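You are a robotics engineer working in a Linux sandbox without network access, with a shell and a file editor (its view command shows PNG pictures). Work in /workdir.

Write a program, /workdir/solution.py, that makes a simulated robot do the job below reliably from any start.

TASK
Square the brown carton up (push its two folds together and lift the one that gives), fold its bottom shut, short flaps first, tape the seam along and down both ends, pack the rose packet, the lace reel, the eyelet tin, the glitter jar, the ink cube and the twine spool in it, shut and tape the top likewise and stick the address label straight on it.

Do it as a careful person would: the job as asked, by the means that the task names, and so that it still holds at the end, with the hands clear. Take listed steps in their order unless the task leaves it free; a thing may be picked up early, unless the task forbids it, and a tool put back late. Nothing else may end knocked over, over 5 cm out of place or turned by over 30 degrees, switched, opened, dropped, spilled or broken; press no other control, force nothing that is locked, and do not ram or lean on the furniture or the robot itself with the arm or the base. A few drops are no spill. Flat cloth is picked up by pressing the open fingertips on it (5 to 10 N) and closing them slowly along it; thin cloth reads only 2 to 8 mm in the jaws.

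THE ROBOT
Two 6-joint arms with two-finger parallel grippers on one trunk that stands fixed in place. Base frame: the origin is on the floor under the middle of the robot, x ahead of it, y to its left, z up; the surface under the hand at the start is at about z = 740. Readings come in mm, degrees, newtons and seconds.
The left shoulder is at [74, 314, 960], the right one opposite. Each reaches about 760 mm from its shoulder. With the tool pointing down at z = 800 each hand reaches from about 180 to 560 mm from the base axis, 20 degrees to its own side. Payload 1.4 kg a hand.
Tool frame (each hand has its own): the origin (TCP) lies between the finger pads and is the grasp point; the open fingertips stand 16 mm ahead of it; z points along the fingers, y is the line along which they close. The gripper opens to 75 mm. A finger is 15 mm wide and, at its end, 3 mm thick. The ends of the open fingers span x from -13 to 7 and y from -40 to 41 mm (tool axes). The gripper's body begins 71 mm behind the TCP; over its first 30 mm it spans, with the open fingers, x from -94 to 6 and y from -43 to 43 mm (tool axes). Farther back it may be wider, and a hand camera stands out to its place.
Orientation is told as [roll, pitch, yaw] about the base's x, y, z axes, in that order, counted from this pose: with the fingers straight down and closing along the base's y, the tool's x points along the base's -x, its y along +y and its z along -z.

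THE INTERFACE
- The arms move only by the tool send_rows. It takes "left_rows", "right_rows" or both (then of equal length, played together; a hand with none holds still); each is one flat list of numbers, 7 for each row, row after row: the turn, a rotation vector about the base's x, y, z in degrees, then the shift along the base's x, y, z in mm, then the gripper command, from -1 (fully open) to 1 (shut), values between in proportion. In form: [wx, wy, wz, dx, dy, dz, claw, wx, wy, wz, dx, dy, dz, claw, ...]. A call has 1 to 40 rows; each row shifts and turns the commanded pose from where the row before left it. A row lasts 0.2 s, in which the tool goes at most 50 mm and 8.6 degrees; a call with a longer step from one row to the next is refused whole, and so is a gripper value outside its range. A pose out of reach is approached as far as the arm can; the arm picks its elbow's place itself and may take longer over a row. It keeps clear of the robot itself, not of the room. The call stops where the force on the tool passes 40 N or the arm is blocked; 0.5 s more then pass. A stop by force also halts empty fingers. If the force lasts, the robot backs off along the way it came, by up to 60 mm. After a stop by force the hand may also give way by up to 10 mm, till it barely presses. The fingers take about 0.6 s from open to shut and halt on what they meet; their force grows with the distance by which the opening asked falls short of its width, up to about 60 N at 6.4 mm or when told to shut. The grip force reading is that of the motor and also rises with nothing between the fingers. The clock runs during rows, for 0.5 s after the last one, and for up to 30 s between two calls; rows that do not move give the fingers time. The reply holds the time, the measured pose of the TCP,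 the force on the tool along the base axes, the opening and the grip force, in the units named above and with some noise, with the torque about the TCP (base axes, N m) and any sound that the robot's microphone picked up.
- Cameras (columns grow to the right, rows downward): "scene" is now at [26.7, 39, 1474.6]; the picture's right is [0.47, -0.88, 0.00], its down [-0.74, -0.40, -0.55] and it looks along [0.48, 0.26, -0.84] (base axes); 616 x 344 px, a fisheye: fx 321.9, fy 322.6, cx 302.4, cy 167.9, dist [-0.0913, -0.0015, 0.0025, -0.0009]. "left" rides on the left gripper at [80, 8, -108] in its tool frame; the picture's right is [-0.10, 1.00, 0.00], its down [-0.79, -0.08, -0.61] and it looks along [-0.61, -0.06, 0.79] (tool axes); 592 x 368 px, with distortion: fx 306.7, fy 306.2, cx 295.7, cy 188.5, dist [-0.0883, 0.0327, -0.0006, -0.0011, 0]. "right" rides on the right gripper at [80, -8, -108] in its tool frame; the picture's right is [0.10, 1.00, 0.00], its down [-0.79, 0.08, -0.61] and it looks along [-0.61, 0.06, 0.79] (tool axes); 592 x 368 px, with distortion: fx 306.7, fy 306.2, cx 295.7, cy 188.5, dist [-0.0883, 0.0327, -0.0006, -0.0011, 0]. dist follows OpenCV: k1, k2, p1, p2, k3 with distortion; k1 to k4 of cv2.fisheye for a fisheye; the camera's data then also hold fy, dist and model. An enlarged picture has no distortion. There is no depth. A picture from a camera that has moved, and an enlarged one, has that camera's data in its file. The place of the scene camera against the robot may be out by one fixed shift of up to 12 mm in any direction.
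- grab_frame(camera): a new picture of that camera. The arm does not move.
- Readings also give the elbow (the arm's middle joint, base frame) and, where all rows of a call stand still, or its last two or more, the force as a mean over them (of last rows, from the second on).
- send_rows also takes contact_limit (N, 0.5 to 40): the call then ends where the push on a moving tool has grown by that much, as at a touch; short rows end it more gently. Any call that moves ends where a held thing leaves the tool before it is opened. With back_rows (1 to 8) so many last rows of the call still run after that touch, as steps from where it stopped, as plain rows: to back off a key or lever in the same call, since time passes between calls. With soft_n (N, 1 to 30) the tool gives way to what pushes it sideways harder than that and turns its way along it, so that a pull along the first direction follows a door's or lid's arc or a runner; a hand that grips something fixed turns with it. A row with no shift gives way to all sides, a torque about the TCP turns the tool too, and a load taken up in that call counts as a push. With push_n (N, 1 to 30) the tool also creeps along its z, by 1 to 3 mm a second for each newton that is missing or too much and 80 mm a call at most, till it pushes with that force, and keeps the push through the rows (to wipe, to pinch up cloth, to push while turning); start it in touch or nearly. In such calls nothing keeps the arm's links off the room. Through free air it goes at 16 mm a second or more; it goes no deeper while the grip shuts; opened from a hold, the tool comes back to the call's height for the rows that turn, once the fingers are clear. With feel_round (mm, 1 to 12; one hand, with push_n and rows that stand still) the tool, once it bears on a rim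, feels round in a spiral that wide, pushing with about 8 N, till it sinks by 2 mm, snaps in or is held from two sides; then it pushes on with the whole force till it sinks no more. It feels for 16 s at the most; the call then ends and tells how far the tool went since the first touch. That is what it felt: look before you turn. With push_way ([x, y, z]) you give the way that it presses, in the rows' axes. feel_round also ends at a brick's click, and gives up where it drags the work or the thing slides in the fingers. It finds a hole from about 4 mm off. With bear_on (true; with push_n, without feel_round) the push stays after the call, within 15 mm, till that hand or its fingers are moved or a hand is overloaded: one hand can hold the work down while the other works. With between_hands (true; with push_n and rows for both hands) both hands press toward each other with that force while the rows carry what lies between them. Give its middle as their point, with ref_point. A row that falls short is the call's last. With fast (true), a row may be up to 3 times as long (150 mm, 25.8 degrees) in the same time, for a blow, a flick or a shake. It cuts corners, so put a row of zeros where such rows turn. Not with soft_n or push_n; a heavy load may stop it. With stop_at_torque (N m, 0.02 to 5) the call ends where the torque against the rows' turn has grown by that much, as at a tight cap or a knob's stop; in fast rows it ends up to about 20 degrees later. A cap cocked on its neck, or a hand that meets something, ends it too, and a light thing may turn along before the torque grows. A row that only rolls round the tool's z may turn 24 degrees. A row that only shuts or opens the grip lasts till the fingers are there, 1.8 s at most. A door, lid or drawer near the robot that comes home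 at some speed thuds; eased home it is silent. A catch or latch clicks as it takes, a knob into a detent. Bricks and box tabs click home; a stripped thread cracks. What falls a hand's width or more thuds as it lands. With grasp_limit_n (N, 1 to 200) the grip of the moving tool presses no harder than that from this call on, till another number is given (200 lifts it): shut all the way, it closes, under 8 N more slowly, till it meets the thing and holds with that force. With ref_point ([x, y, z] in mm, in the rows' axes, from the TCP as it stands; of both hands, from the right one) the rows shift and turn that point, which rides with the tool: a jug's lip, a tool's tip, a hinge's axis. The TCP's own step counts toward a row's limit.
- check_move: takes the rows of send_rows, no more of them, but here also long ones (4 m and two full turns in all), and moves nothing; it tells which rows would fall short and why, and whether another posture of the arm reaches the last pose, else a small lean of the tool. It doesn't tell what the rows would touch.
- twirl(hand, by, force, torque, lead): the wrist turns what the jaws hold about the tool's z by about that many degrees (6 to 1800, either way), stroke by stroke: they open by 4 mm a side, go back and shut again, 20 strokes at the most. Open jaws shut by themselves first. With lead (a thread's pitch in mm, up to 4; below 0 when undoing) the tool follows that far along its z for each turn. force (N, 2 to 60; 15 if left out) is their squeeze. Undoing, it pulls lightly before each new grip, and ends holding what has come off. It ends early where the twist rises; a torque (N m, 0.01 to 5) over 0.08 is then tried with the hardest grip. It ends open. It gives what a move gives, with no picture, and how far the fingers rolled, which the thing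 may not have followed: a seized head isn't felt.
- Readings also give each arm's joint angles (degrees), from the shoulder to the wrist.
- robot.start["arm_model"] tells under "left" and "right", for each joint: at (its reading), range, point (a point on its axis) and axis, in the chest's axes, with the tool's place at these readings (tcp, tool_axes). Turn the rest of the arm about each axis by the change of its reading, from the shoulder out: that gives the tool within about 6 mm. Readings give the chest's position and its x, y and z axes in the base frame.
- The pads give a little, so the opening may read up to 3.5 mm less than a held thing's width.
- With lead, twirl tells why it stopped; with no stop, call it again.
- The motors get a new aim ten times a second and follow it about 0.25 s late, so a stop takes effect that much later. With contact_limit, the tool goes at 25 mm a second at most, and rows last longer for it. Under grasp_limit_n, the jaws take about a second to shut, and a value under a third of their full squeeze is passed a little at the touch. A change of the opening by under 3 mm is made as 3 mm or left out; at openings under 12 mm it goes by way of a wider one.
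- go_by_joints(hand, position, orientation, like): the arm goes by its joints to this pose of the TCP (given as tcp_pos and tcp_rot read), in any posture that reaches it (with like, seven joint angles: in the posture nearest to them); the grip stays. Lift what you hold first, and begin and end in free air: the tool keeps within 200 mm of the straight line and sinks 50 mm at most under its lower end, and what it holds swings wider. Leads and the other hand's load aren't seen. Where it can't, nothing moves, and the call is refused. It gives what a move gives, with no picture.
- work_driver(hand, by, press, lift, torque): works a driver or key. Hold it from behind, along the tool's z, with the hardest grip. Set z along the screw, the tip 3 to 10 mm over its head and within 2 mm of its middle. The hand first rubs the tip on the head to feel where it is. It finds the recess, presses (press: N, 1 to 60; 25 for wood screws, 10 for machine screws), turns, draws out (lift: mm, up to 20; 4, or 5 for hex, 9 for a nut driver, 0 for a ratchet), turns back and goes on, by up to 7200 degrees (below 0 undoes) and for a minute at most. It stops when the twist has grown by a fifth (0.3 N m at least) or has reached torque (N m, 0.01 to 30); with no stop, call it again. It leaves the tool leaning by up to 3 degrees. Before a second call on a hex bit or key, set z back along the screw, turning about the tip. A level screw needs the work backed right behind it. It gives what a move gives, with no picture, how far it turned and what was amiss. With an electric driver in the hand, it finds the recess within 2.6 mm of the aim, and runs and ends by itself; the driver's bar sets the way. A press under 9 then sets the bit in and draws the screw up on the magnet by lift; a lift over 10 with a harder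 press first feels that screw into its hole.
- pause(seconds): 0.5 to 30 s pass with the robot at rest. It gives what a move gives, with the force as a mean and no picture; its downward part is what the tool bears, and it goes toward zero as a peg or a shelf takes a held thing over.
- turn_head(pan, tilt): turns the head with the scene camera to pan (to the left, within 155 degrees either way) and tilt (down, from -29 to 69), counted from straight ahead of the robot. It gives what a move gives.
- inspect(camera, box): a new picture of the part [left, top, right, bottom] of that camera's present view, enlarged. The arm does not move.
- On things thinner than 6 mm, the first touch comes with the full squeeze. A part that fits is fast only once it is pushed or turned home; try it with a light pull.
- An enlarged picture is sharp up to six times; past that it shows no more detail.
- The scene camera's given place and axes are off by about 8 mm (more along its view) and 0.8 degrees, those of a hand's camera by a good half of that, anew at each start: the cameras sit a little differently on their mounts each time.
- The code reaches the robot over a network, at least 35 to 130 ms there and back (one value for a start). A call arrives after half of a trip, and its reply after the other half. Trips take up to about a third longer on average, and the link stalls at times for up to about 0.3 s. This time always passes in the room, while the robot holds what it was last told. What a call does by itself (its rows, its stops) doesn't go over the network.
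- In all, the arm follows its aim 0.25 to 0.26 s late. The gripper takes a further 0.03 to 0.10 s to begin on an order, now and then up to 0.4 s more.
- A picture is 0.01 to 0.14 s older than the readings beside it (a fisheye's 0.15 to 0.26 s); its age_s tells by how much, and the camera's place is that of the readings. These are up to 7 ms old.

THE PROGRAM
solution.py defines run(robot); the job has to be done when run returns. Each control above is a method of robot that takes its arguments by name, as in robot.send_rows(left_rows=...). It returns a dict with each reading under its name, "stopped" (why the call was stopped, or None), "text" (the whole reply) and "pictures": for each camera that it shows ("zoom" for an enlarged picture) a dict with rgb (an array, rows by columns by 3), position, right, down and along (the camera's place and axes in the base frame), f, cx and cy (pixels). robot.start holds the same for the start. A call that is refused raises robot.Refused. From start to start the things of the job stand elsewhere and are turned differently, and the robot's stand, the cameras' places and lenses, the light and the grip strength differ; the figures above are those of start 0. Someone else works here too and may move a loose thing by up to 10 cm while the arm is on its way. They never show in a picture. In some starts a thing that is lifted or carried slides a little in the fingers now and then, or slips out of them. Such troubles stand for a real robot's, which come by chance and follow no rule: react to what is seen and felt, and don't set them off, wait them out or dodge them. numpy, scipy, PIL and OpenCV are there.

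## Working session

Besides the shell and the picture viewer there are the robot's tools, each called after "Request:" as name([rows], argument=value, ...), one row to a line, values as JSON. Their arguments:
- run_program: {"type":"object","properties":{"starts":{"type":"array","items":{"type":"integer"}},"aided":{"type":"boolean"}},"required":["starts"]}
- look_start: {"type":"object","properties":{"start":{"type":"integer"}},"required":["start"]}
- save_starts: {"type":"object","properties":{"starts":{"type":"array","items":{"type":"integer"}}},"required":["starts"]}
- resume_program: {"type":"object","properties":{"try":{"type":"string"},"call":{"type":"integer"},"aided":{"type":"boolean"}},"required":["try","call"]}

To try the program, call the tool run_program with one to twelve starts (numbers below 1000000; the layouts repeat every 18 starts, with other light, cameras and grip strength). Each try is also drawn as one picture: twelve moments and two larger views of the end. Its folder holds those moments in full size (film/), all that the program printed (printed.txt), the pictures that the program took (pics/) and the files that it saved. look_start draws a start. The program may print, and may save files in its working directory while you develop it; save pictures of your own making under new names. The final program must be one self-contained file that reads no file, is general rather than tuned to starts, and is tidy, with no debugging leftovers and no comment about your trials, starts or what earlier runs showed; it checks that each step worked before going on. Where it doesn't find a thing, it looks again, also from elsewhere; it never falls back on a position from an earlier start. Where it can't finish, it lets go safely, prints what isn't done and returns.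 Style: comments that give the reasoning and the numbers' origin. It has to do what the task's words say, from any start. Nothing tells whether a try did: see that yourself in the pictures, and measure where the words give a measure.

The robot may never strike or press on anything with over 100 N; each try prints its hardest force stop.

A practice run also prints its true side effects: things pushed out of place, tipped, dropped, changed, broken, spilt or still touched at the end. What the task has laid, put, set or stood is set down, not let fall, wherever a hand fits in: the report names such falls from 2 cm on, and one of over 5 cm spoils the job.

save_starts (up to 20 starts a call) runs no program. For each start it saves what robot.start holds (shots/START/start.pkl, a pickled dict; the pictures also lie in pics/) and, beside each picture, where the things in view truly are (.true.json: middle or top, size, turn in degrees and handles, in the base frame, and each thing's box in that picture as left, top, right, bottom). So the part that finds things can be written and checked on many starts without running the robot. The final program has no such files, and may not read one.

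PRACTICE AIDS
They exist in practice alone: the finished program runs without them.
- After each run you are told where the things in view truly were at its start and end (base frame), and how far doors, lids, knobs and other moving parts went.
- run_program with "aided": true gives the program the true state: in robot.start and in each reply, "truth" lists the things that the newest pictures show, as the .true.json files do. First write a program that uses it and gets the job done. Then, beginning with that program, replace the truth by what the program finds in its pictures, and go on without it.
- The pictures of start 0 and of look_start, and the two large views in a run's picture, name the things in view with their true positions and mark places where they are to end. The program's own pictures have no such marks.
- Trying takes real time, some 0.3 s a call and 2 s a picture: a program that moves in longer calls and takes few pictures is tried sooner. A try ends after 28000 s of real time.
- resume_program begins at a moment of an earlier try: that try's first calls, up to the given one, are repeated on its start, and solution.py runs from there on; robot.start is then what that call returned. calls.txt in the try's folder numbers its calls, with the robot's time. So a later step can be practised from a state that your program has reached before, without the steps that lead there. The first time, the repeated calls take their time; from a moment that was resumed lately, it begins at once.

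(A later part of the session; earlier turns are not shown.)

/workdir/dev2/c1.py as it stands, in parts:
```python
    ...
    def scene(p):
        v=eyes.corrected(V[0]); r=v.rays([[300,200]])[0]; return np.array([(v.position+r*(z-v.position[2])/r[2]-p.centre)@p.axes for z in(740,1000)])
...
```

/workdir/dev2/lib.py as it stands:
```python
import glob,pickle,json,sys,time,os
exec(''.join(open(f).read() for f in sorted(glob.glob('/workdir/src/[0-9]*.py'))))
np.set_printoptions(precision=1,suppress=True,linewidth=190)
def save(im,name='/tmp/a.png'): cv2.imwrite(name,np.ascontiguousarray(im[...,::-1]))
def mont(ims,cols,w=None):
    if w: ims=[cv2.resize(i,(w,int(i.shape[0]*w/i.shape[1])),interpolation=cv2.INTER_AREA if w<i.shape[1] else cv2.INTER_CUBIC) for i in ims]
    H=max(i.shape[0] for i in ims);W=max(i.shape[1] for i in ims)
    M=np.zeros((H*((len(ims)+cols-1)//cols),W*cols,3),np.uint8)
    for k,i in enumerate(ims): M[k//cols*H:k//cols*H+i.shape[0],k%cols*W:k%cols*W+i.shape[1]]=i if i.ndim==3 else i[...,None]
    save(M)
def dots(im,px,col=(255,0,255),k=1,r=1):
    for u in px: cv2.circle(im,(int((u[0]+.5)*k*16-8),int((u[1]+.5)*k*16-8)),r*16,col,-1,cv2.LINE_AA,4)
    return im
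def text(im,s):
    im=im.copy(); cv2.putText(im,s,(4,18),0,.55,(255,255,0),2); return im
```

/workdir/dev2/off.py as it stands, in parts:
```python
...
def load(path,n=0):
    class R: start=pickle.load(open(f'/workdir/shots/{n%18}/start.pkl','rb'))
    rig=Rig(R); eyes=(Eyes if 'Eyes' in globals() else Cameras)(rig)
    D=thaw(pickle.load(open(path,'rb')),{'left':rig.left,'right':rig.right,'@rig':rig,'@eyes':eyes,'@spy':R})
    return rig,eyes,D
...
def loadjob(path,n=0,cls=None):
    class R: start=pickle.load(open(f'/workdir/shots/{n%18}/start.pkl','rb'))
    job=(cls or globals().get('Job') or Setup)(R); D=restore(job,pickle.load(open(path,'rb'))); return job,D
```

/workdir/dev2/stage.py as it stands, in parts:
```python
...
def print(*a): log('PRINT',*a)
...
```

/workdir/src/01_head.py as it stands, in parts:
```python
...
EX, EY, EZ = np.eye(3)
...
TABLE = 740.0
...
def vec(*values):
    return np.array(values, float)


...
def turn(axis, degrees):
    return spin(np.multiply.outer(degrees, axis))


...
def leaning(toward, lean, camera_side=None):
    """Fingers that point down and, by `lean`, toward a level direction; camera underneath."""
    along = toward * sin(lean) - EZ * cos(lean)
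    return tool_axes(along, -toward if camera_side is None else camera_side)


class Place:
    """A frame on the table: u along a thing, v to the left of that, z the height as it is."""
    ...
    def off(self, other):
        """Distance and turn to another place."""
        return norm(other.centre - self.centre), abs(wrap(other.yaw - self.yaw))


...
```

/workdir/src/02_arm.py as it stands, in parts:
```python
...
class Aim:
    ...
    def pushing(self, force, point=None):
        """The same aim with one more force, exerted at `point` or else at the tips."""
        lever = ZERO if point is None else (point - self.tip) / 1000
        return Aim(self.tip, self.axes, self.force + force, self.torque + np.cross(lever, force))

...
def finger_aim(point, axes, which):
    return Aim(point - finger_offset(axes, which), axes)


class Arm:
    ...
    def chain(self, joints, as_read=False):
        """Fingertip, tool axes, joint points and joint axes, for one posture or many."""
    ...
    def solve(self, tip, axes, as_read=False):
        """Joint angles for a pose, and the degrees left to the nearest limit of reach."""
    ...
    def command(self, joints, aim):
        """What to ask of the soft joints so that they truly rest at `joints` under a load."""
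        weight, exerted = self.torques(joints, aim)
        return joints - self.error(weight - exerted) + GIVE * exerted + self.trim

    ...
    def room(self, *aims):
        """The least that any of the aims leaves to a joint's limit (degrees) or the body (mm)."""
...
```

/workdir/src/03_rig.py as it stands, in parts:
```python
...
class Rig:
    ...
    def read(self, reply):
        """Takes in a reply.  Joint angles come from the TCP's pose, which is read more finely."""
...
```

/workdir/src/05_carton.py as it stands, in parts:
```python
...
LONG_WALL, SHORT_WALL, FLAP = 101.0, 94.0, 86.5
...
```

View /tmp/a.png

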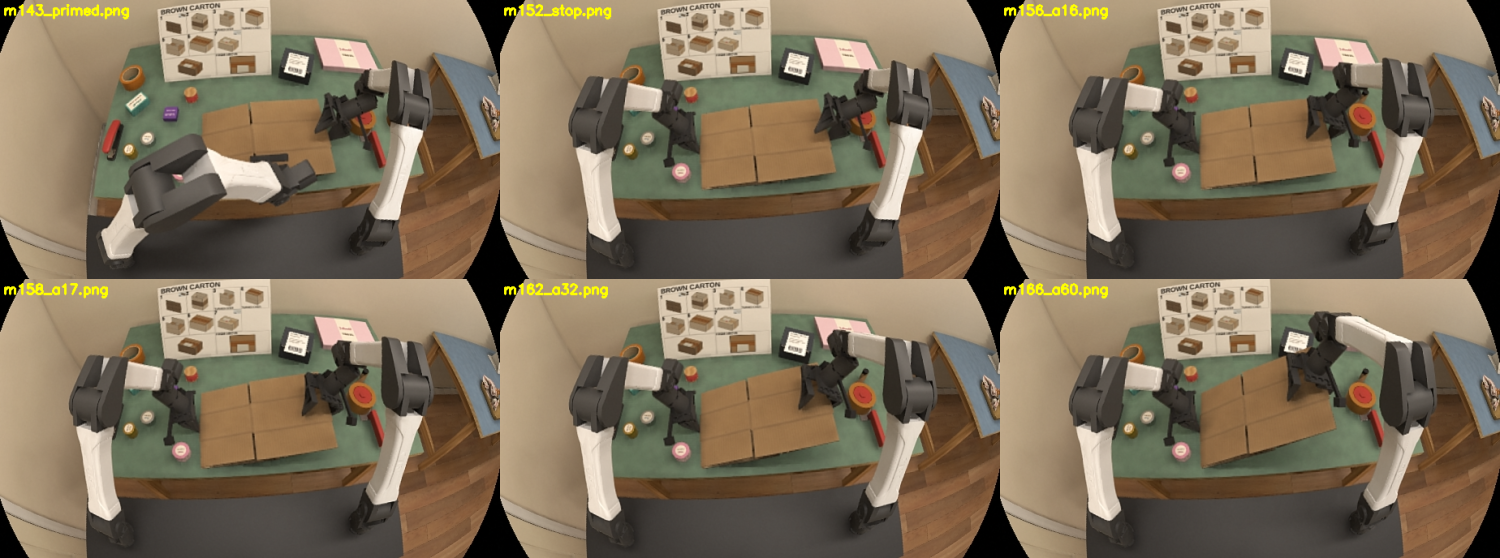

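```bash
cd /workdir; cat src/07_things.py src/11_fold.py src/15_job.py
```

```text
# --------------------------------------------------------------------------- loose things

# Colours as Cameras.hues gives them (the table is zero): the mean, and how far from it counts.
WHITE = vec((0.17, -0.12, 0.55), (0.12, 0.12, 0.28))
PALE = vec((0.19, -0.11, 0.20), (0.12, 0.11, 0.70))
TEAL = vec((-0.30, -0.09, -0.10), (0.20, 0.14, 0.80))
PINK = vec((0.55, -0.29, 0.08), (0.18, 0.14, 0.45))
GOLD = vec((0.45, 0.65, -0.25), (0.25, 0.33, 0.70))
PURPLE = vec((0.57, -0.80, -0.60), (0.33, 0.40, 1.00))
WOOD = vec((0.41, 0.25, 0.07), (0.14, 0.15, 0.40))
RED = vec((1.25, -0.08, -0.90), (0.42, 0.25, 0.90))
BOARD_COLOUR = vec((0.42, 0.21, -0.50), (0.20, 0.19, 3.00))
BLACK = vec((0.20, -0.15, -1.50), (0.25, 0.20, 0.75))


class Patch:
    """A level disc (size: radius) or rectangle (size: half sides) of one colour on a thing."""

    def __init__(self, colour, height, size, centre=(0, 0), hole=None):
        self.colour, self.height, self.size, self.centre, self.hole = colour, height, size, centre, hole
        self.radius = norm(vec(*centre)) + norm(np.atleast_1d(size))

    def pattern(self, cells, cell):
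        """Weights that score 1 where the patch has its colour and a 4 mm rim round it has not."""
        def beyond(size):
            return norm(cells - self.centre) - size if np.isscalar(size) else (np.abs(cells - self.centre) - size).max(-1)

        outward = beyond(self.size)
        if self.hole is not None:
            outward = np.maximum(outward, -beyond(self.hole))
        inside = np.clip(0.5 - outward / cell, 0, 1)
        rim = np.clip(0.5 - (outward - 4) / cell, 0, 1) - inside
        inside *= 0.1 + np.exp(np.minimum(outward, 0) / 4)        # the edge tells most about the place
        return (inside / inside.sum() - rim / rim.sum()).astype(np.float32)


class Thing:
    """Something to be found and handled.

    It looks the same when turned by `symmetry` (0 if round).  A match has to score `least`,
    which is about two thirds of what it scores in plain view.
    """

    def __init__(self, name, size, symmetry, least, patches):
        self.name, self.size, self.symmetry = name, vec(*size), symmetry
        self.least, self.patches = least, patches
        self.radius = norm(self.size[:2]) / 2 if symmetry else size[0] / 2
        self.height = size[2]
        self.place = None

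    def blocks(self, place=None):
        """A box round it, or two crossed ones for a round thing."""
        place, half = place or self.place, self.size / 2
        if self.symmetry:
            return [Block(place(0, 0, TABLE + half[2]), place.axes, half)]
        return [Block(place(0, 0, TABLE + half[2]), turn(EZ, yaw), half * (0.95, 0.5, 1)) for yaw in (0, 60, 120)]


class Gun(Thing):
    """The tape gun on its side.  Its frame: the handle's middle, u toward the roller."""

    def blocks(self, place=None):
        place = place or self.place
        parts = ((3, 0, 65, 13), (127, 28, 50, 50), (205, -16, 42, 32), (52, 38, 18, 28))
        return [Block(place(u, v, TABLE + 29), place.axes, (a, b, 29)) for u, v, a, b in parts]


def things_of_the_job():
    """Sizes and marks as measured in pictures."""
    return (
        Thing("rose packet", (85, 52, 34), 180, 0.45,
              [Patch(WHITE, 34, (37, 21)), Patch(TEAL, 34, (42.5, 26), hole=(37, 21))]),
        Thing("lace reel", (54, 54, 26), 0, 0.57, [Patch(WHITE, 26, 17.5), Patch(PINK, 26, 27, hole=17.5)]),
        Thing("eyelet tin", (52, 52, 26), 0, 0.6, [Patch(PALE, 26, 25.5)]),
        Thing("ink cube", (50, 50, 24), 90, 0.28, [Patch(PURPLE, 24, (25, 25)), Patch(PURPLE, 2, (25, 25))]),
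        Thing("glitter jar", (45, 45, 39), 0, 0.52, [Patch(WHITE, 40, 16), Patch(GOLD, 40, 22.5, hole=16)]),
        Thing("twine spool", (46, 46, 38), 0, 0.65, [Patch(WOOD, 38, 23)]),
        Gun("tape gun", (307, 125, 58), 360, 0.45,
            [Patch(RED, 57, 36, (127, 27.5)), Patch(BLACK, 55, 12.5, (233, -33)), Patch(RED, 42, (62, 12), (3, 0))]),
        Thing("address label", (114, 76, 75), 180, 0.55, [Patch(WHITE, 75, (57, 38))]))


class Terrain:
    """Where the table ends and where it holds things that are none of the job's."""

    XS, YS, CELL = np.arange(120, 880, 4), np.arange(-860, 620, 4), 4
    HEIGHT = TABLE + 62               # of the stapler, the tallest of those near the work

    def __init__(self, eyes, survey, known):
        points = grid(self.XS, self.YS, [TABLE])[:, :, 0]
        bare = eyes.is_table(survey, eyes.plan_view(survey, self.XS, self.YS)).astype(np.uint8)
        table = np.zeros_like(bare)
        cv2.fillConvexPoly(table, cv2.convexHull(cv2.findNonZero(cv2.morphologyEx(bare, cv2.MORPH_OPEN, np.ones((7, 7))))), 1)
        for block in known:
            grown = Block(block.centre, block.axes, block.half + 8)
            bare |= np.isfinite(grown.entry(survey.position, points - survey.position))
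        others = cv2.morphologyEx((1 - bare) & (table | (points[..., 0] > 620)), cv2.MORPH_OPEN, np.ones((4, 4)))
        self.to_edge, self.to_others = (self.CELL * (cv2.distanceTransform(free, cv2.DIST_L2, 5) - 0.5)
                                        for free in (table, 1 - others))
        self.near_edge = float(points[:, np.abs(self.YS + 50) < 200][table[:, np.abs(self.YS + 50) < 200] > 0, 0].min())

    def read(self, distances, points):
        return sample(distances, (points[..., 1::-1] - (self.YS[0], self.XS[0])) / self.CELL)

    def distance(self, points):
        return np.hypot(np.maximum(self.read(self.to_others, points), 0), np.maximum(points[..., 2] - self.HEIGHT, 0))


class Eyes(Cameras):
    """Finds things in pictures."""

    def likeness(self, view, rgb, colour):
        spread = colour[1] * ((1.25, 1.25, 2.2) if view.arm else 1)         # a hand shades what it looks at
        return 1 / (1 + (((self.hues(view, rgb) - colour[0]) / spread)**2).sum(-1)**3).astype(np.float32)

    def match(self, view, thing, centre, reach, cell, yaws, base=TABLE, taken=()):
        """Lays each patch's plane out flat and slides the patch over it: best score and place."""
        span = int(max(patch.radius for patch in thing.patches) / cell) + int(6 / cell)
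        ticks = [np.arange(-n - span, n + span + 1) * cell for n in (np.ones(2) * reach / cell).astype(int)]
        xs, ys = centre[0] + ticks[0], centre[1] + ticks[1]
        cells = grid(*[np.arange(-span, span + 1) * cell] * 2)
        letters = np.ones((1 + 2 * int(1.6 / cell),) * 2)         # closing wipes out the print
        maps = [cv2.morphologyEx(self.likeness(view, self.plan_view(view, xs, ys, base + patch.height), patch.colour),
                                 cv2.MORPH_CLOSE, letters) for patch in thing.patches]
        spots = grid(xs[span:-span], ys[span:-span], [TABLE])[:, :, 0]
        free = np.ones(spots.shape[:2], bool)
        for block in taken:
            free &= block.distance(spots) > 10
        best = (-1, None)
        for yaw in yaws:
            own = cells @ Place(ZERO, yaw).axes[:2, :2]
            scores = free * np.mean([cv2.matchTemplate(image, patch.pattern(own, cell), cv2.TM_CCORR)
                                     for image, patch in zip(maps, thing.patches)], 0)
            if scores.max() > best[0]:
                best = scores.max(), Place(spots[np.unravel_index(scores.argmax(), free.shape)], yaw)
        return best

    def find(self, view, thing, centre, reach, yaws=None, base=TABLE, taken=()):
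        """A thing's place within `reach` of a point, coarsely and then finely; None if not there."""
        size = max(patch.radius for patch in thing.patches)
        step = 200 / size if thing.symmetry else 0                # degrees that move its rim 3.5 mm
        low, high = yaws or (0, thing.symmetry)
        place = self.match(view, thing, centre, reach, 2, np.arange(low, high + 0.1, step or 1), base, taken)[1]
        for reach, cell, part in ((5, 1, 0.33), (2, 0.5, 0.1)):
            turns = np.unique(place.yaw + step * part * np.arange(-3, 4))
            score, place = self.match(view, thing, place.centre, reach, cell, turns, base)
        self.score = score
        return place if score > thing.least else None

    def contour(self, view, carton):
        """The carton's outline in a view: plate numbers, points in the plates' frames, and for each
        the way along the edge and the way out.  Only points that nothing hides or backs are kept."""
        plates, rows = carton.plates(), []
        for number, plate in enumerate(plates):
            eye = (view.position - plate.centre) @ plate.axes
            for along, out, side, face in itertools.product((0, 1), (0, 1), (-1, 1), (-1, 1)):
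                if along != out and (eye[out] * side > plate.half[out]) != (eye[2] * face > plate.half[2]):
                    count = int(plate.half[along] / 4)
                    points = np.zeros((count, 3)) + plate.half * (side * np.eye(3)[out] + face * EZ)
                    points[:, along] = np.linspace(4 - plate.half[along], plate.half[along] - 4, count)
                    rows += [np.r_[number, point, np.eye(3)[along], side * np.eye(3)[out] + face * EZ] for point in points]
        rows = np.array(rows)
        points, tangents, normals = on_plates(plates, rows)
        pixels, across = across_edges(view, points, tangents, 0.3 * normals)
        rays = view.rays(pixels + 2 * across)
        clear = np.isinf([plate.entry(view.position, view.rays(pixels + k * across)) for plate in plates for k in (2, 7)]).all(0)
        for arm in self.rig.arms:
            centres, radii = arm.balls(arm.joints)
            clear &= (norm(np.cross(rays[:, None], centres - view.position)) > radii + 6).all(1)
        return rows[clear & view.shows(points, 8)]

    def fit_carton(self, view, carton, loose, reach, most_twist):
        """Shifts, turns and bends the carton's model onto its outline; None if it will not fit."""
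        board = cv2.GaussianBlur(self.likeness(view, cv2.GaussianBlur(view.rgb, (0, 0), 0.8), BOARD_COLOUR), (0, 0), 0.8)

        def outline(model, rows):
            points, tangents, normals = on_plates(model.plates(), rows)
            return across_edges(view, points, tangents, 0.3 * normals)

        rows = self.contour(view, carton)
        points, across = on_plates(carton.plates(), rows)[0], outline(carton, rows)[1]
        shifts = grid(*[np.arange(-reach, reach + 1, 5)] * 2, [0]).reshape(-1, 1, 3)
        best = (-1, None)
        for twist in np.linspace(-most_twist, most_twist, max(11, most_twist // 3 + 1)):
            pixels = view.pixels(carton.place.centre + (points - carton.place.centre) @ turn(EZ, twist).T + shifts)
            scores = (sample(board, pixels - 7 * across) * (1 - sample(board, pixels + 7 * across))).sum(1)
            if scores.max() > best[0]:
                best = scores.max(), carton.but(place=carton.place.moved((*shifts[scores.argmax(), 0, :2], twist)))
        carton, values = best[1], np.zeros(8)
        spreads = vec(15, 15, 5, *[15 if name in loose else 1 for name in ("corner", "short", "short", "long", "long")])
        for pixel_reach in (25, 16, 9, 5, 3):
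            rows = self.contour(view, carton.varied(values))
            pixels, across = outline(carton.varied(values), rows)
            steps = np.arange(-pixel_reach - 2, pixel_reach + 2.1, 0.5)
            offsets, heights = steepest(-np.gradient(profiles(board, pixels, across, steps), 0.5, axis=1), steps, pixel_reach)
            good = (heights > 0.12) & (np.abs(offsets) < pixel_reach)
            if good.sum() < 20:
                return None
            found = (pixels + offsets[:, None] * across)[good]
            values = fit(lambda v: ((view.pixels(on_plates(carton.varied(v).plates(), rows[good])[0]) - found) * across[good]).sum(1),
                         values, spreads, pixel_reach / 2.5, rounds=2)
        self.score, self.seen = good.mean(), (view, pixels, good)
        return carton.varied(values) if good.mean() > 0.6 else None

    def survey(self, low=(170, -820), high=(830, 570)):
        """Enlarged scene pictures of a part of the table, joined as if seen straight down."""
        counts = np.ceil(np.subtract(high, low) / 380).astype(int)
        xs, ys = (np.linspace(a, b, n + 1) for a, b, n in zip(low, high, counts))
        return self.stitch([self.take(around=grid(xs[i:i + 2] + (-15, 15), ys[j:j + 2] + (-15, 15), [TABLE]).reshape(-1, 3))
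                            for i in range(counts[0]) for j in range(counts[1])], low, high)

    def stitch(self, tiles, low, high, cell=0.7):
        xs, ys = np.arange(low[0], high[0] + 90, cell), np.arange(low[1] - 60, high[1] + 60, cell)
        rgb = 0
        for view in [self.corrected(self.latest["scene"])] + tiles:
            plan = self.plan_view(view, xs, ys)
            rgb = np.where(plan.any(-1, keepdims=True), plan, rgb)
        x, y, z = view.position
        joined = View(dict(rgb=rgb, position=view.position, right=EY, down=EX, along=-EZ, f=(z - TABLE) / cell,
                           cx=(y - ys[0]) / cell, cy=(x - xs[0]) / cell))
        joined.camera, joined.arm = "scene", None
        return joined


# ------------------------------------------------------------- standing up, folding flaps

PINCH = 20                            # N on the board


class Folding(Squaring):
    """Stands the carton up, turns it and folds its upper flaps.

    A hand can only push a flap sideways, for the far flap is out of reach from behind.  So the
    short flaps are folded with the carton crosswise, and the long ones after a quarter turn.
    """

    def pinch(self, aim, depth):
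        """Takes a flap with the left hand."""
        rig, arm = self.rig, self.left
        rig.travel(arm, aim.back(depth), 48)
        rig.move(arm, aim.back(depth / 2))
        rig.settle(arm, within=1.5)
        rig.move(arm, aim)
        if not 1.5 < rig.grip(arm, 0, PINCH) < 6:
            self.unpinch(-depth * aim.axes[:, 2])
            raise Trouble("the fingers missed the carton's flap")

    def unpinch(self, retreat):
        self.rig.grip(self.left, 45)
        self.rig.shift(self.left, retreat)

    def stand_up(self):
        """Lifts the lying tube by its upper bottom flap and sets it on end, bottom up."""
        place, corner = self.carton.place, self.carton.corner
        middle = place(WIDTH / 2 * cos(corner), 0, TABLE + BOARD + WIDTH / 2)
        tip = place(20 + WIDTH * cos(corner), -110, TABLE + WIDTH * sin(corner) + 1.5 * BOARD)
        flat = tool_axes(place.v * cos(50) + place.u * sin(50), -place.u)      # in the flap's plane

        def carrying(tipped, share, lift):
            rotation = turn(EZ, share * (-90 - place.yaw)) @ turn(-place.u, tipped)
            height = TABLE + (LONG_WALL / 2 + FLAP) * sin(tipped) + (WIDTH / 2 + BOARD) * cos(tipped) + lift
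            centre = at_height(middle + share * (self.work - middle), height)
            return Aim(centre + rotation @ (tip - middle), rotation @ flat).pushing(1.1 * EZ, centre)

        # The hand cannot lie level here, so it bends the flap up till the tube follows.
        self.pinch(Aim(tip, turn(-place.u, 18) @ flat), 52)
        self.mark("pinched")
        stages = ((14, 0, 6), (25, 0.3, 15), (45, 0.7, 22), (65, 1, 22), (85, 1, 20), (90, 1, 15))
        self.rig.move(self.left, *[carrying(*stage) for stage in stages], step=12)
        self.rig.move(self.left, carrying(90, 1, 1).slack(), step=4)
        self.unpinch(42 * EZ + 50 * EY)
        self.note_carton(Carton(Place(self.work, -90), corner=corner))
        self.see_carton(self.carton, ["corner"])

    def on_flap(self, outward, hinge, radius, angle, lean, camera_side, force, away=0):
        """A shut hand on a flap that is folded in by `angle`, `radius` from its hinge."""
        along, normal = EZ * cos(angle) - outward * sin(angle), outward * cos(angle) + EZ * sin(angle)
        tip = hinge + radius * along + (4 + away) * normal
        return Aim(tip, leaning(-outward, lean, camera_side)).pushing(-force * normal)

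    def on_shorts(self, angles, away=0):
        carton, paths = self.carton, {}
        for arm in self.rig.arms:
            outward = carton.place.u * arm.side * np.sign(carton.place.u[1])
            hinge = carton.place(0, 0, carton.middle + SHORT_WALL / 2) + outward * (LENGTH + BOARD) / 2
            # The hand rights itself to stay off the rim, but leans enough to clear the other hand.
            paths[arm] = [self.on_flap(outward, hinge, 62, angle, np.interp(angle, (0, 90, 130, 150, 170), (55, 35, 30, 22, 12)),
                                       outward, 0 if away else np.interp(angle, (0, 60), (0, 3.5)),
                                       away + np.interp(angle, (100, 140), (0, 3))) for angle in angles]
        return paths

    def fold_shorts(self, deepest):
        """A crease keeps about 0.6 of the angle it was held at, so the flaps go far into the box."""
        rig = self.rig
        self.see_carton(self.carton)
        for arm, (aim,) in self.on_shorts([0], 40).items():
            rig.travel(arm, aim, 0)
        rig.follow(self.on_shorts([0, 15, 30, 45, 60, 75, 90, 105, 120, 135, 147, deepest]), step=7)
        rig.wait(10)
        self.mark("shorts")
        rig.follow(self.on_shorts([147, 135, 120, 105, 90]), step=10)
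        rig.follow(self.on_shorts([80, 60], 25), step=12)
        self.note_carton(self.carton.but(short=(92, 92)))

    def bring(self, yaw, centre, lift):
        """Takes the standing carton to a place, crosswise (yaw 90) or lengthwise (180).

        It is held by the long flap that is on the far side in the one, on the left in the other.
        """
        end = Place(centre, yaw)

        def holding(share, up):
            place = Place(start.centre + share * (end.centre - start.centre), start.yaw + share * (end.yaw - start.yaw))
            return Aim(place(20, -(WIDTH + BOARD) / 2, self.carton.rim + FLAP - 24 + up), leaning(-place.u, 50))

        for _ in range(3):
            seen = self.see_carton(self.carton).place
            start = Place(seen.centre, 135 + wrap(seen.yaw - 135, 180))
            distance, twist = start.off(end)
            if distance < 14 and twist < 6:
                return
            self.pinch(holding(0, 0), 75)
            self.rig.move(self.left, *[holding(share, lift) for share in np.linspace(0, 1, 7)], step=12)
            self.rig.move(self.left, holding(1, 0), step=4)
            self.unpinch(42 * EZ + 50 * end.u)
            self.note_carton(self.carton.but(place=Place(end.centre, seen.yaw + end.yaw - start.yaw)))
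        raise Trouble("the carton does not stay where it is put")

    def seam(self):
        """The carton's place with u pointing away from the robot."""
        return Place(self.carton.place.centre, wrap(self.carton.place.yaw, 180))

    def on_longs(self, angles, away=0):
        place, paths = self.seam(), {}
        for arm in self.rig.arms:
            outward = place.v * arm.side
            hinge = place(0, arm.side * (WIDTH + BOARD) / 2, self.carton.rim)
            paths[arm] = [self.on_flap(outward, hinge, 55, angle, np.interp(angle, (0, 90), (55, 40)), -place.u,
                                       0 if away else np.interp(angle, (0, 60, 80, 90), (0, 4, 6, 10)), away) for angle in angles]
        return paths

    def astride(self, across, above, force=0):
        """The left hand with one open finger on each long flap, near the robot's end of the seam."""
        place = self.seam()
        axes = leaning(heading(place.yaw - 35), 35)
        return Aim(place(-70, across, self.carton.top + 3 + above) + 3 * axes[:, 0], axes).pushing(-force * EZ)

    def fold_longs(self):
        """The long flaps spring back, so the left hand ends up holding both.  False if they jam."""
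        rig, left, right = self.rig, self.left, self.right
        for arm, (aim,) in self.on_longs([0], 40).items():
            rig.travel(arm, aim, 0)
        rig.follow(self.on_longs([0, 15, 30, 45, 60, 70, 80, 90]), step=6, rest=2)
        self.mark("longs")
        if max(arm.lag[2] for arm in rig.arms) > 7:
            rig.follow(self.on_longs([70, 45, 20], 15))
            return False
        rig.wait(3)
        rig.move(left, *self.on_longs([75, 60])[left], *self.on_longs([50], 35)[left], step=10)
        left.jaws = FULL_OPEN
        rig.move(left, self.astride(8, 80), step=20)
        rig.move(left, self.astride(8, 35), self.astride(0, 1), self.astride(0, 0, 14), step=5, rest=1)
        self.mark("astride")
        self.note_carton(self.carton.but(long=(90, 90), short=(90, 90)))
        rig.move(right, right.aim.slack().shifted(25 * EZ - 10 * self.seam().v), step=6)
        rig.shift(right, 40 * EZ - 120 * self.seam().v, step=25)
        return True


# -------------------------------------------------------------------------------- the job

class Job(Labelling):
    """Puts the steps in order.  Each begins with a look, so it can be tried again."""

    def shut_and_tape(self, centre, lift):
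        for deepest in (158, 163, 166):
            self.attempt(self.bring, 90, self.carton.place.centre, lift)
            self.attempt(self.fold_shorts, deepest)
            self.attempt(self.bring, 180, centre, lift)
            if self.attempt(self.tape_shut):
                return
        raise Trouble("the long flaps jam on the short ones")

    def turn_upright(self):
        self.attempt(self.turn_over)
        # Nearer than for taping, so that the hand reaches into it upright.
        self.attempt(self.bring, 90, vec(max(345, self.rig.terrain.near_edge + 65), max(self.work[1], -25), 0), 16)

    def steps(self):
        attempt = self.attempt
        return [("finding the things", lambda: (attempt(self.calibrate), attempt(self.survey))),
                ("making room", lambda: attempt(self.make_room)),
                ("squaring the carton up", lambda: (attempt(self.square_up, tries=4), attempt(self.stand_up))),
                ("shutting and taping the bottom", lambda: self.shut_and_tape(self.work, 16)),
                ("turning the carton over", self.turn_upright),
                *[(f"packing the {name}", lambda name=name: attempt(self.pack, name)) for name in PLACES],
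                # Filled, it is slid, not lifted; farther left, the gun gets down its lower near end.
                ("shutting and taping the top", lambda: self.shut_and_tape(vec(WORK_X + 12, 28, 0), 2)),
                ("putting the tape gun back", lambda: attempt(self.return_gun)),
                ("sticking the label on", lambda: attempt(self.stick_label))]


def run(robot):
    job = Job(robot)
    steps = job.steps()
    try:
        while steps:
            steps[0][1]()
            steps.pop(0)
        job.rig.park()
        print("The carton is packed, taped and labelled.")
    except Trouble as trouble:
        print(f"Giving up: {trouble}.  Not done: {', '.join(name for name, _ in steps)}.")
```

```bash
cd /workdir; cat dev2/off.py dev2/ed.py; sed -n 1,200p src/06_eyes.py | grep -n "def \|^class \|^[A-Z_]* =" ; grep -n "def find_flat_carton" -A32 src/06_eyes.py
```

```text
exec(open('/workdir/dev2/lib.py').read())
_src=open('/workdir/dev2/spy.py').read().replace("_out = open('out.txt', 'w')","_out=sys.stdout"); exec(_src)
def load(path,n=0):
    class R: start=pickle.load(open(f'/workdir/shots/{n%18}/start.pkl','rb'))
    rig=Rig(R); eyes=(Eyes if 'Eyes' in globals() else Cameras)(rig)
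    D=thaw(pickle.load(open(path,'rb')),{'left':rig.left,'right':rig.right,'@rig':rig,'@eyes':eyes,'@spy':R})
    return rig,eyes,D
def ring(place):
    o,n=flat_outline(); return place.centre+((o+n*25)*[1,1,0]+TABLE*EZ)@place.axes.T
NAMES=['rose packet','lace reel','eyelet tin','glitter jar','ink cube','twine spool']
def truth_map(t,place):
    "maps true xy/yaw into my frame, given the carton in both"
    d=place.yaw-t['yaw']; return lambda o,key='centre': Place(place.centre+turn(EZ,d)@(at_height(np.ravel(o[key]),0)-at_height(t['centre'],0)),o.get('yaw',0)+d)
def loadjob(path,n=0,cls=None):
    class R: start=pickle.load(open(f'/workdir/shots/{n%18}/start.pkl','rb'))
    job=(cls or globals().get('Job') or Setup)(R); D=restore(job,pickle.load(open(path,'rb'))); return job,D
def sub(f,a,b,n=1):
    f=f if '/' in f else '/workdir/src/'+f
    s=open(f).read(); assert s.count(a)>=1,(f,a[:60]); open(f,'w').write(s.replace(a,b) if n==0 else s.replace(a,b,n))
def cut(f,a,z,b):
    "replace from a up to (not including) z"
    f=f if '/' in f else '/workdir/src/'+f
    s=open(f).read(); i=s.index(a); j=s.index(z,i+1) if z else len(s); open(f,'w').write(s[:i]+b+s[j:])
5:HEAD = dict(pan=-4, tilt=60)          # the fisheye then takes in the whole table
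6:CARTON_TINT = vec(0.39, 0.17)         # of the board, less that of the table in the same picture
7:TIP_CORNERS = vec((5.7, -39.6, 0), (5.7, 39.6, 0))     # of the open fingers, on the camera's side
10:def flat_outline(eye=vec(0, 0, 5000)):
33:def outline_misses(view, place, edges):
39:def across_edges(view, points, tangents, normals):
48:def profiles(image, pixels, across, steps):
55:def steepest(slopes, steps, reach):
63:class Cameras:
66:    def __init__(self, rig):
72:    def take(self, arm=None, around=None):
86:    def register(self, picture, arm):
95:    def corrected(self, view):
107:    def learn_table(self, views, points):
112:    def hues(self, view, rgb):
116:    def is_table(self, view, rgb):
119:    def is_board(self, view, rgb):
122:    def plan_view(self, view, xs, ys, z=TABLE):
127:    def find_flat_carton(self):
150:    def flat_edges(self, view, place, reach):
165:    def viewpoints(self, arm, place, count):
197:    def trace_flat(self, view, place):
127:    def find_flat_carton(self):
128-        """Slides and turns a rectangle over the board-coloured part of the table."""
129-        view = self.take()
130-        xs, ys = np.arange(0, 900, 4.0), np.arange(-800, 700, 4.0)
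131-        if "scene" not in self.table_hues:
132-            spots = grid(np.arange(300, 620, 10), np.arange(-500, 360, 10), [TABLE])
133-            self.learn_table([view], spots.reshape(-1, 3))
134-        board = self.is_board(view, self.plan_view(view, xs, ys, TABLE + 8))
135-        cells = grid(np.arange(-280, 281, 4), np.arange(-280, 281, 4))
136-        half = vec(LENGTH + WIDTH, LONG_WALL + 2 * FLAP) / 2
137-        best = (0, None)
138-        for yaw in range(-178, 0, 2):                   # the bottom flaps face the robot
139-            beyond = (np.abs(cells @ Place(ZERO, yaw).axes[:2, :2]) - half).max(-1)
140-            pattern = np.select([beyond < 0, beyond < 25], [1, -1]) / (beyond < 0).sum()
141-            scores = cv2.filter2D(board.astype(np.float32), -1, pattern.astype(np.float32),
142-                                  borderType=cv2.BORDER_CONSTANT)
143-            i, j = np.unravel_index(scores.argmax(), scores.shape)
144-            if scores[i, j] > best[0]:
145-                best = scores[i, j], Place(vec(xs[i], ys[j], 0) - heading(yaw) * WIDTH / 2, yaw)
146-        if best[0] < 0.6:
147-            raise Trouble("no flat carton is to be seen")
148-        return best[1]
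149-
150-    def flat_edges(self, view, place, reach):
151-        """Outline points of the flat carton, the pixels where they show, and the normals there."""
152-        outline, normals = flat_outline((view.position - place.centre) @ place.axes)
153-        points, normals = place.centre + outline @ place.axes.T, normals @ place.axes.T
154-        pixels, across = across_edges(view, points, np.cross(normals, EZ), normals)
155-        steps = np.arange(-reach - 2, reach + 2.1, 0.5)
156-        colours = profiles(view.rgb.astype(np.float32), pixels, across, steps)
157-        brown = colours[..., 0] - np.exp(self.table_hues[view.camera][0]) * colours[..., 1]
158-        offsets, _ = steepest(-gaussian_filter1d(brown, 2, order=1), steps, reach)
159-        found = pixels + offsets[:, None] * across
```

```bash
cd /workdir/dev2; cat > t1.py <<'E'
exec(open('/workdir/dev2/off.py').read())
for run,n in (('073_start7',7),('073_start1',1)):
    job,D=loadjob(f'/workdir/runs/{run}/k_room.pkl',n)
    print(run,job.carton.place.centre,job.carton.place.yaw,job.rig.terrain.near_edge,job.label.place.centre,job.gun.place.centre,job.gun.place.yaw,job.flat_place.centre, job.left.trunk[1], job.right.trunk[1])
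    for X in (387,395,405,415,425):
        place=Place(vec(X,job.carton.place.centre[1],0),-91); edge=-SHORT_WALL/2-FLAP
        out=[]
        for u,lean,yaw in ((35,38,0),(35,34,0),(35,38,-15),(35,38,-25)):
            def pin(v,z): return finger_aim(place(u,v,z+1),turn(EZ,yaw)@leaning(place.v,lean,-place.u),-1)
            out.append(round(job.left.room(pin(edge-14,TABLE).pushing(-5*EZ),pin(edge+7,TABLE+3).pushing(-14*EZ)),1))
        print(X,out)
E
python3 t1.py; python3 - <<'E'
import json,glob
for n in range(18):
    t=json.load(open(glob.glob(f'/workdir/shots/{n}/pics/*scene.true.json')[0]))
    t=t if isinstance(t,list) else t.get('things',t)
    d={o['name']:o for o in t}
    f=lambda k:[ (o.get('centre') or o.get('top'),o.get('yaw')) for kk,o in d.items() if k in kk][:1]
    print(n,f('brown carton'),f('printer'),f('tape gun'))
E
```

```text
073_start7 [387.2  13.4   0. ] -90.98641153931271 180.0 [ 586.  -298.5    0. ] [ 257.5 -452.5    0. ] 3.792434308919158 [390.  10.   0.] [11.3 -1.5  1.5] [11.3 -1.5  1.5]
387 [np.float64(-31.9), np.float64(-27.2), np.float64(-41.1), np.float64(-44.7)]
395 [np.float64(-24.1), np.float64(-19.3), np.float64(-33.3), np.float64(-36.9)]
405 [np.float64(-14.3), np.float64(-9.5), np.float64(-23.5), np.float64(-27.2)]
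415 [np.float64(-4.5), np.float64(0.3), np.float64(-13.7), np.float64(-17.4)]
425 [np.float64(5.4), np.float64(10.1), np.float64(-3.9), np.float64(-7.6)]
073_start1 [423.3  -7.6   0. ] -88.81968402242173 260.0 [ 717.  -237.5    0. ] [ 362. -474.    0.] 2.7755890024481342 [422. -10.   0.] [15.3  0.4 -1. ] [15.3  0.4 -1. ]
387 [np.float64(-31.9), np.float64(-26.9), np.float64(-41.0), np.float64(-44.4)]
395 [np.float64(-23.8), np.float64(-18.8), np.float64(-33.0), np.float64(-36.4)]
405 [np.float64(-13.8), np.float64(-8.8), np.float64(-22.9), np.float64(-26.4)]
415 [np.float64(-3.8), np.float64(1.2), np.float64(-12.9), np.float64(-16.4)]
425 [np.float64(6.2), np.float64(11.2), np.float64(-2.9), np.float64(-6.4)]
0 [([405.0, 35.0, 742.0], -90.0)] [] []
1 [([454.0, 7.0, 742.0], -78.0)] [] []
2 [([441.0, -62.0, 742.0], -87.0)] [] []
3 [([482.0, -10.0, 742.0], -78.0)] [] []
4 [([413.0, -99.0, 742.0], -98.0)] [] []
5 [([382.0, -89.0, 742.0], -97.0)] [] []
6 [([355.0, -115.0, 742.0], -90.0)] [] []
7 [([348.0, 33.0, 742.0], -103.0)] [] [([340.0, -432.0, 769.0], 5.0)]
8 [([399.0, -180.0, 828.0], -106.0)] [] []
9 [([393.0, -145.0, 742.0], -90.0)] [] []
10 [([432.0, -135.0, 742.0], -111.0)] [] []
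11 [([443.0, 57.0, 742.0], -103.0)] [] []
12 [([477.0, -98.0, 742.0], -77.0)] [] []
13 [([344.0, -85.0, 742.0], -64.0)] [] []
14 [([505.0, -165.0, 742.0], -90.0)] [] []
15 [([455.0, -65.0, 742.0], -90.0)] [] []
16 [([455.0, -15.0, 742.0], -90.0)] [] []
17 [([286.0, -82.0, 742.0], -80.0)] [] []
```

```bash
cd /workdir/dev2; cat > t1.py <<'E'
exec(open('/workdir/dev2/off.py').read())
job,D=loadjob(f'/workdir/runs/073_start7/k_room.pkl',7)
arm=job.left; place=job.carton.place; edge=-SHORT_WALL/2-FLAP
def pin(v,z): return finger_aim(place(35,v,z+1),leaning(place.v,38,-place.u),-1)
for aim in (pin(edge-14,TABLE+75),pin(edge-14,TABLE+5),pin(edge-14,TABLE).pushing(-5*EZ),pin(edge+7,TABLE+3).pushing(-14*EZ)):
    q=arm.command(arm.solve(aim.tip,aim.axes)[0],aim)
    tip, axes, points, _ = arm.chain(q, as_read=True)
    hand = vec((-44, 0, -126), (80, 8, -124), (-90, 0, -76), (0, 0, 0),(-44, 43, -86), (-44, -43, -86))
    c=np.r_[points[2:4].mean(0,keepdims=True),points[3:],tip+hand@axes.T]
    x,y,z=c.T; plate = (np.hypot(np.maximum(x - 174, 0), np.maximum(z - 853, 0)) + np.minimum(np.maximum(x - 174, z - 853), 0))
    print((plate-vec(49, 33, 19, 37, 35, 16, 13, 18, 28, 28)).round(), c[np.argmin(plate-vec(49, 33, 19, 37, 35, 16, 13, 18, 28, 28))],tip)
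E
python3 t1.py; sed -n 130,137p ../runs/073_start7/calls.txt | cut -c1-400; grep -n "flat \|drag" ../runs/06[0-9]_start0/out.txt | head -5; ls ../dev/body*
```

```text
[222. 169. 110.  64.  51.  76.  51.  73.  80.  -1.] [181.4 -51.5 878.8] [265.5  -5.6 834. ]
[175.  99.  40.  -6. -12.  15.  35.  73.  49. -21.] [180.7 -51.8 808.9] [264.8  -5.8 764.2]
[170.  93.  34. -14. -18.   7.  31.  65.  46. -27.] [175.3 -52.2 801.2] [256.9  -6.6 751.8]
[169.  91.  33.  -7.  -3.  22.  44.  72.  61. -15.] [186.9 -52.3 799.3] [264.2  -7.6 742.5]
130 254.8 s send_rows
131 256.2 s send_rows
132 257.2 s send_rows
133 258.3 s send_rows
134 263.9 s send_rows
135 265.5 s send_rows
136 266.2 s send_rows
137 266.3 s grab_frame
../dev/bodyfit.py
```

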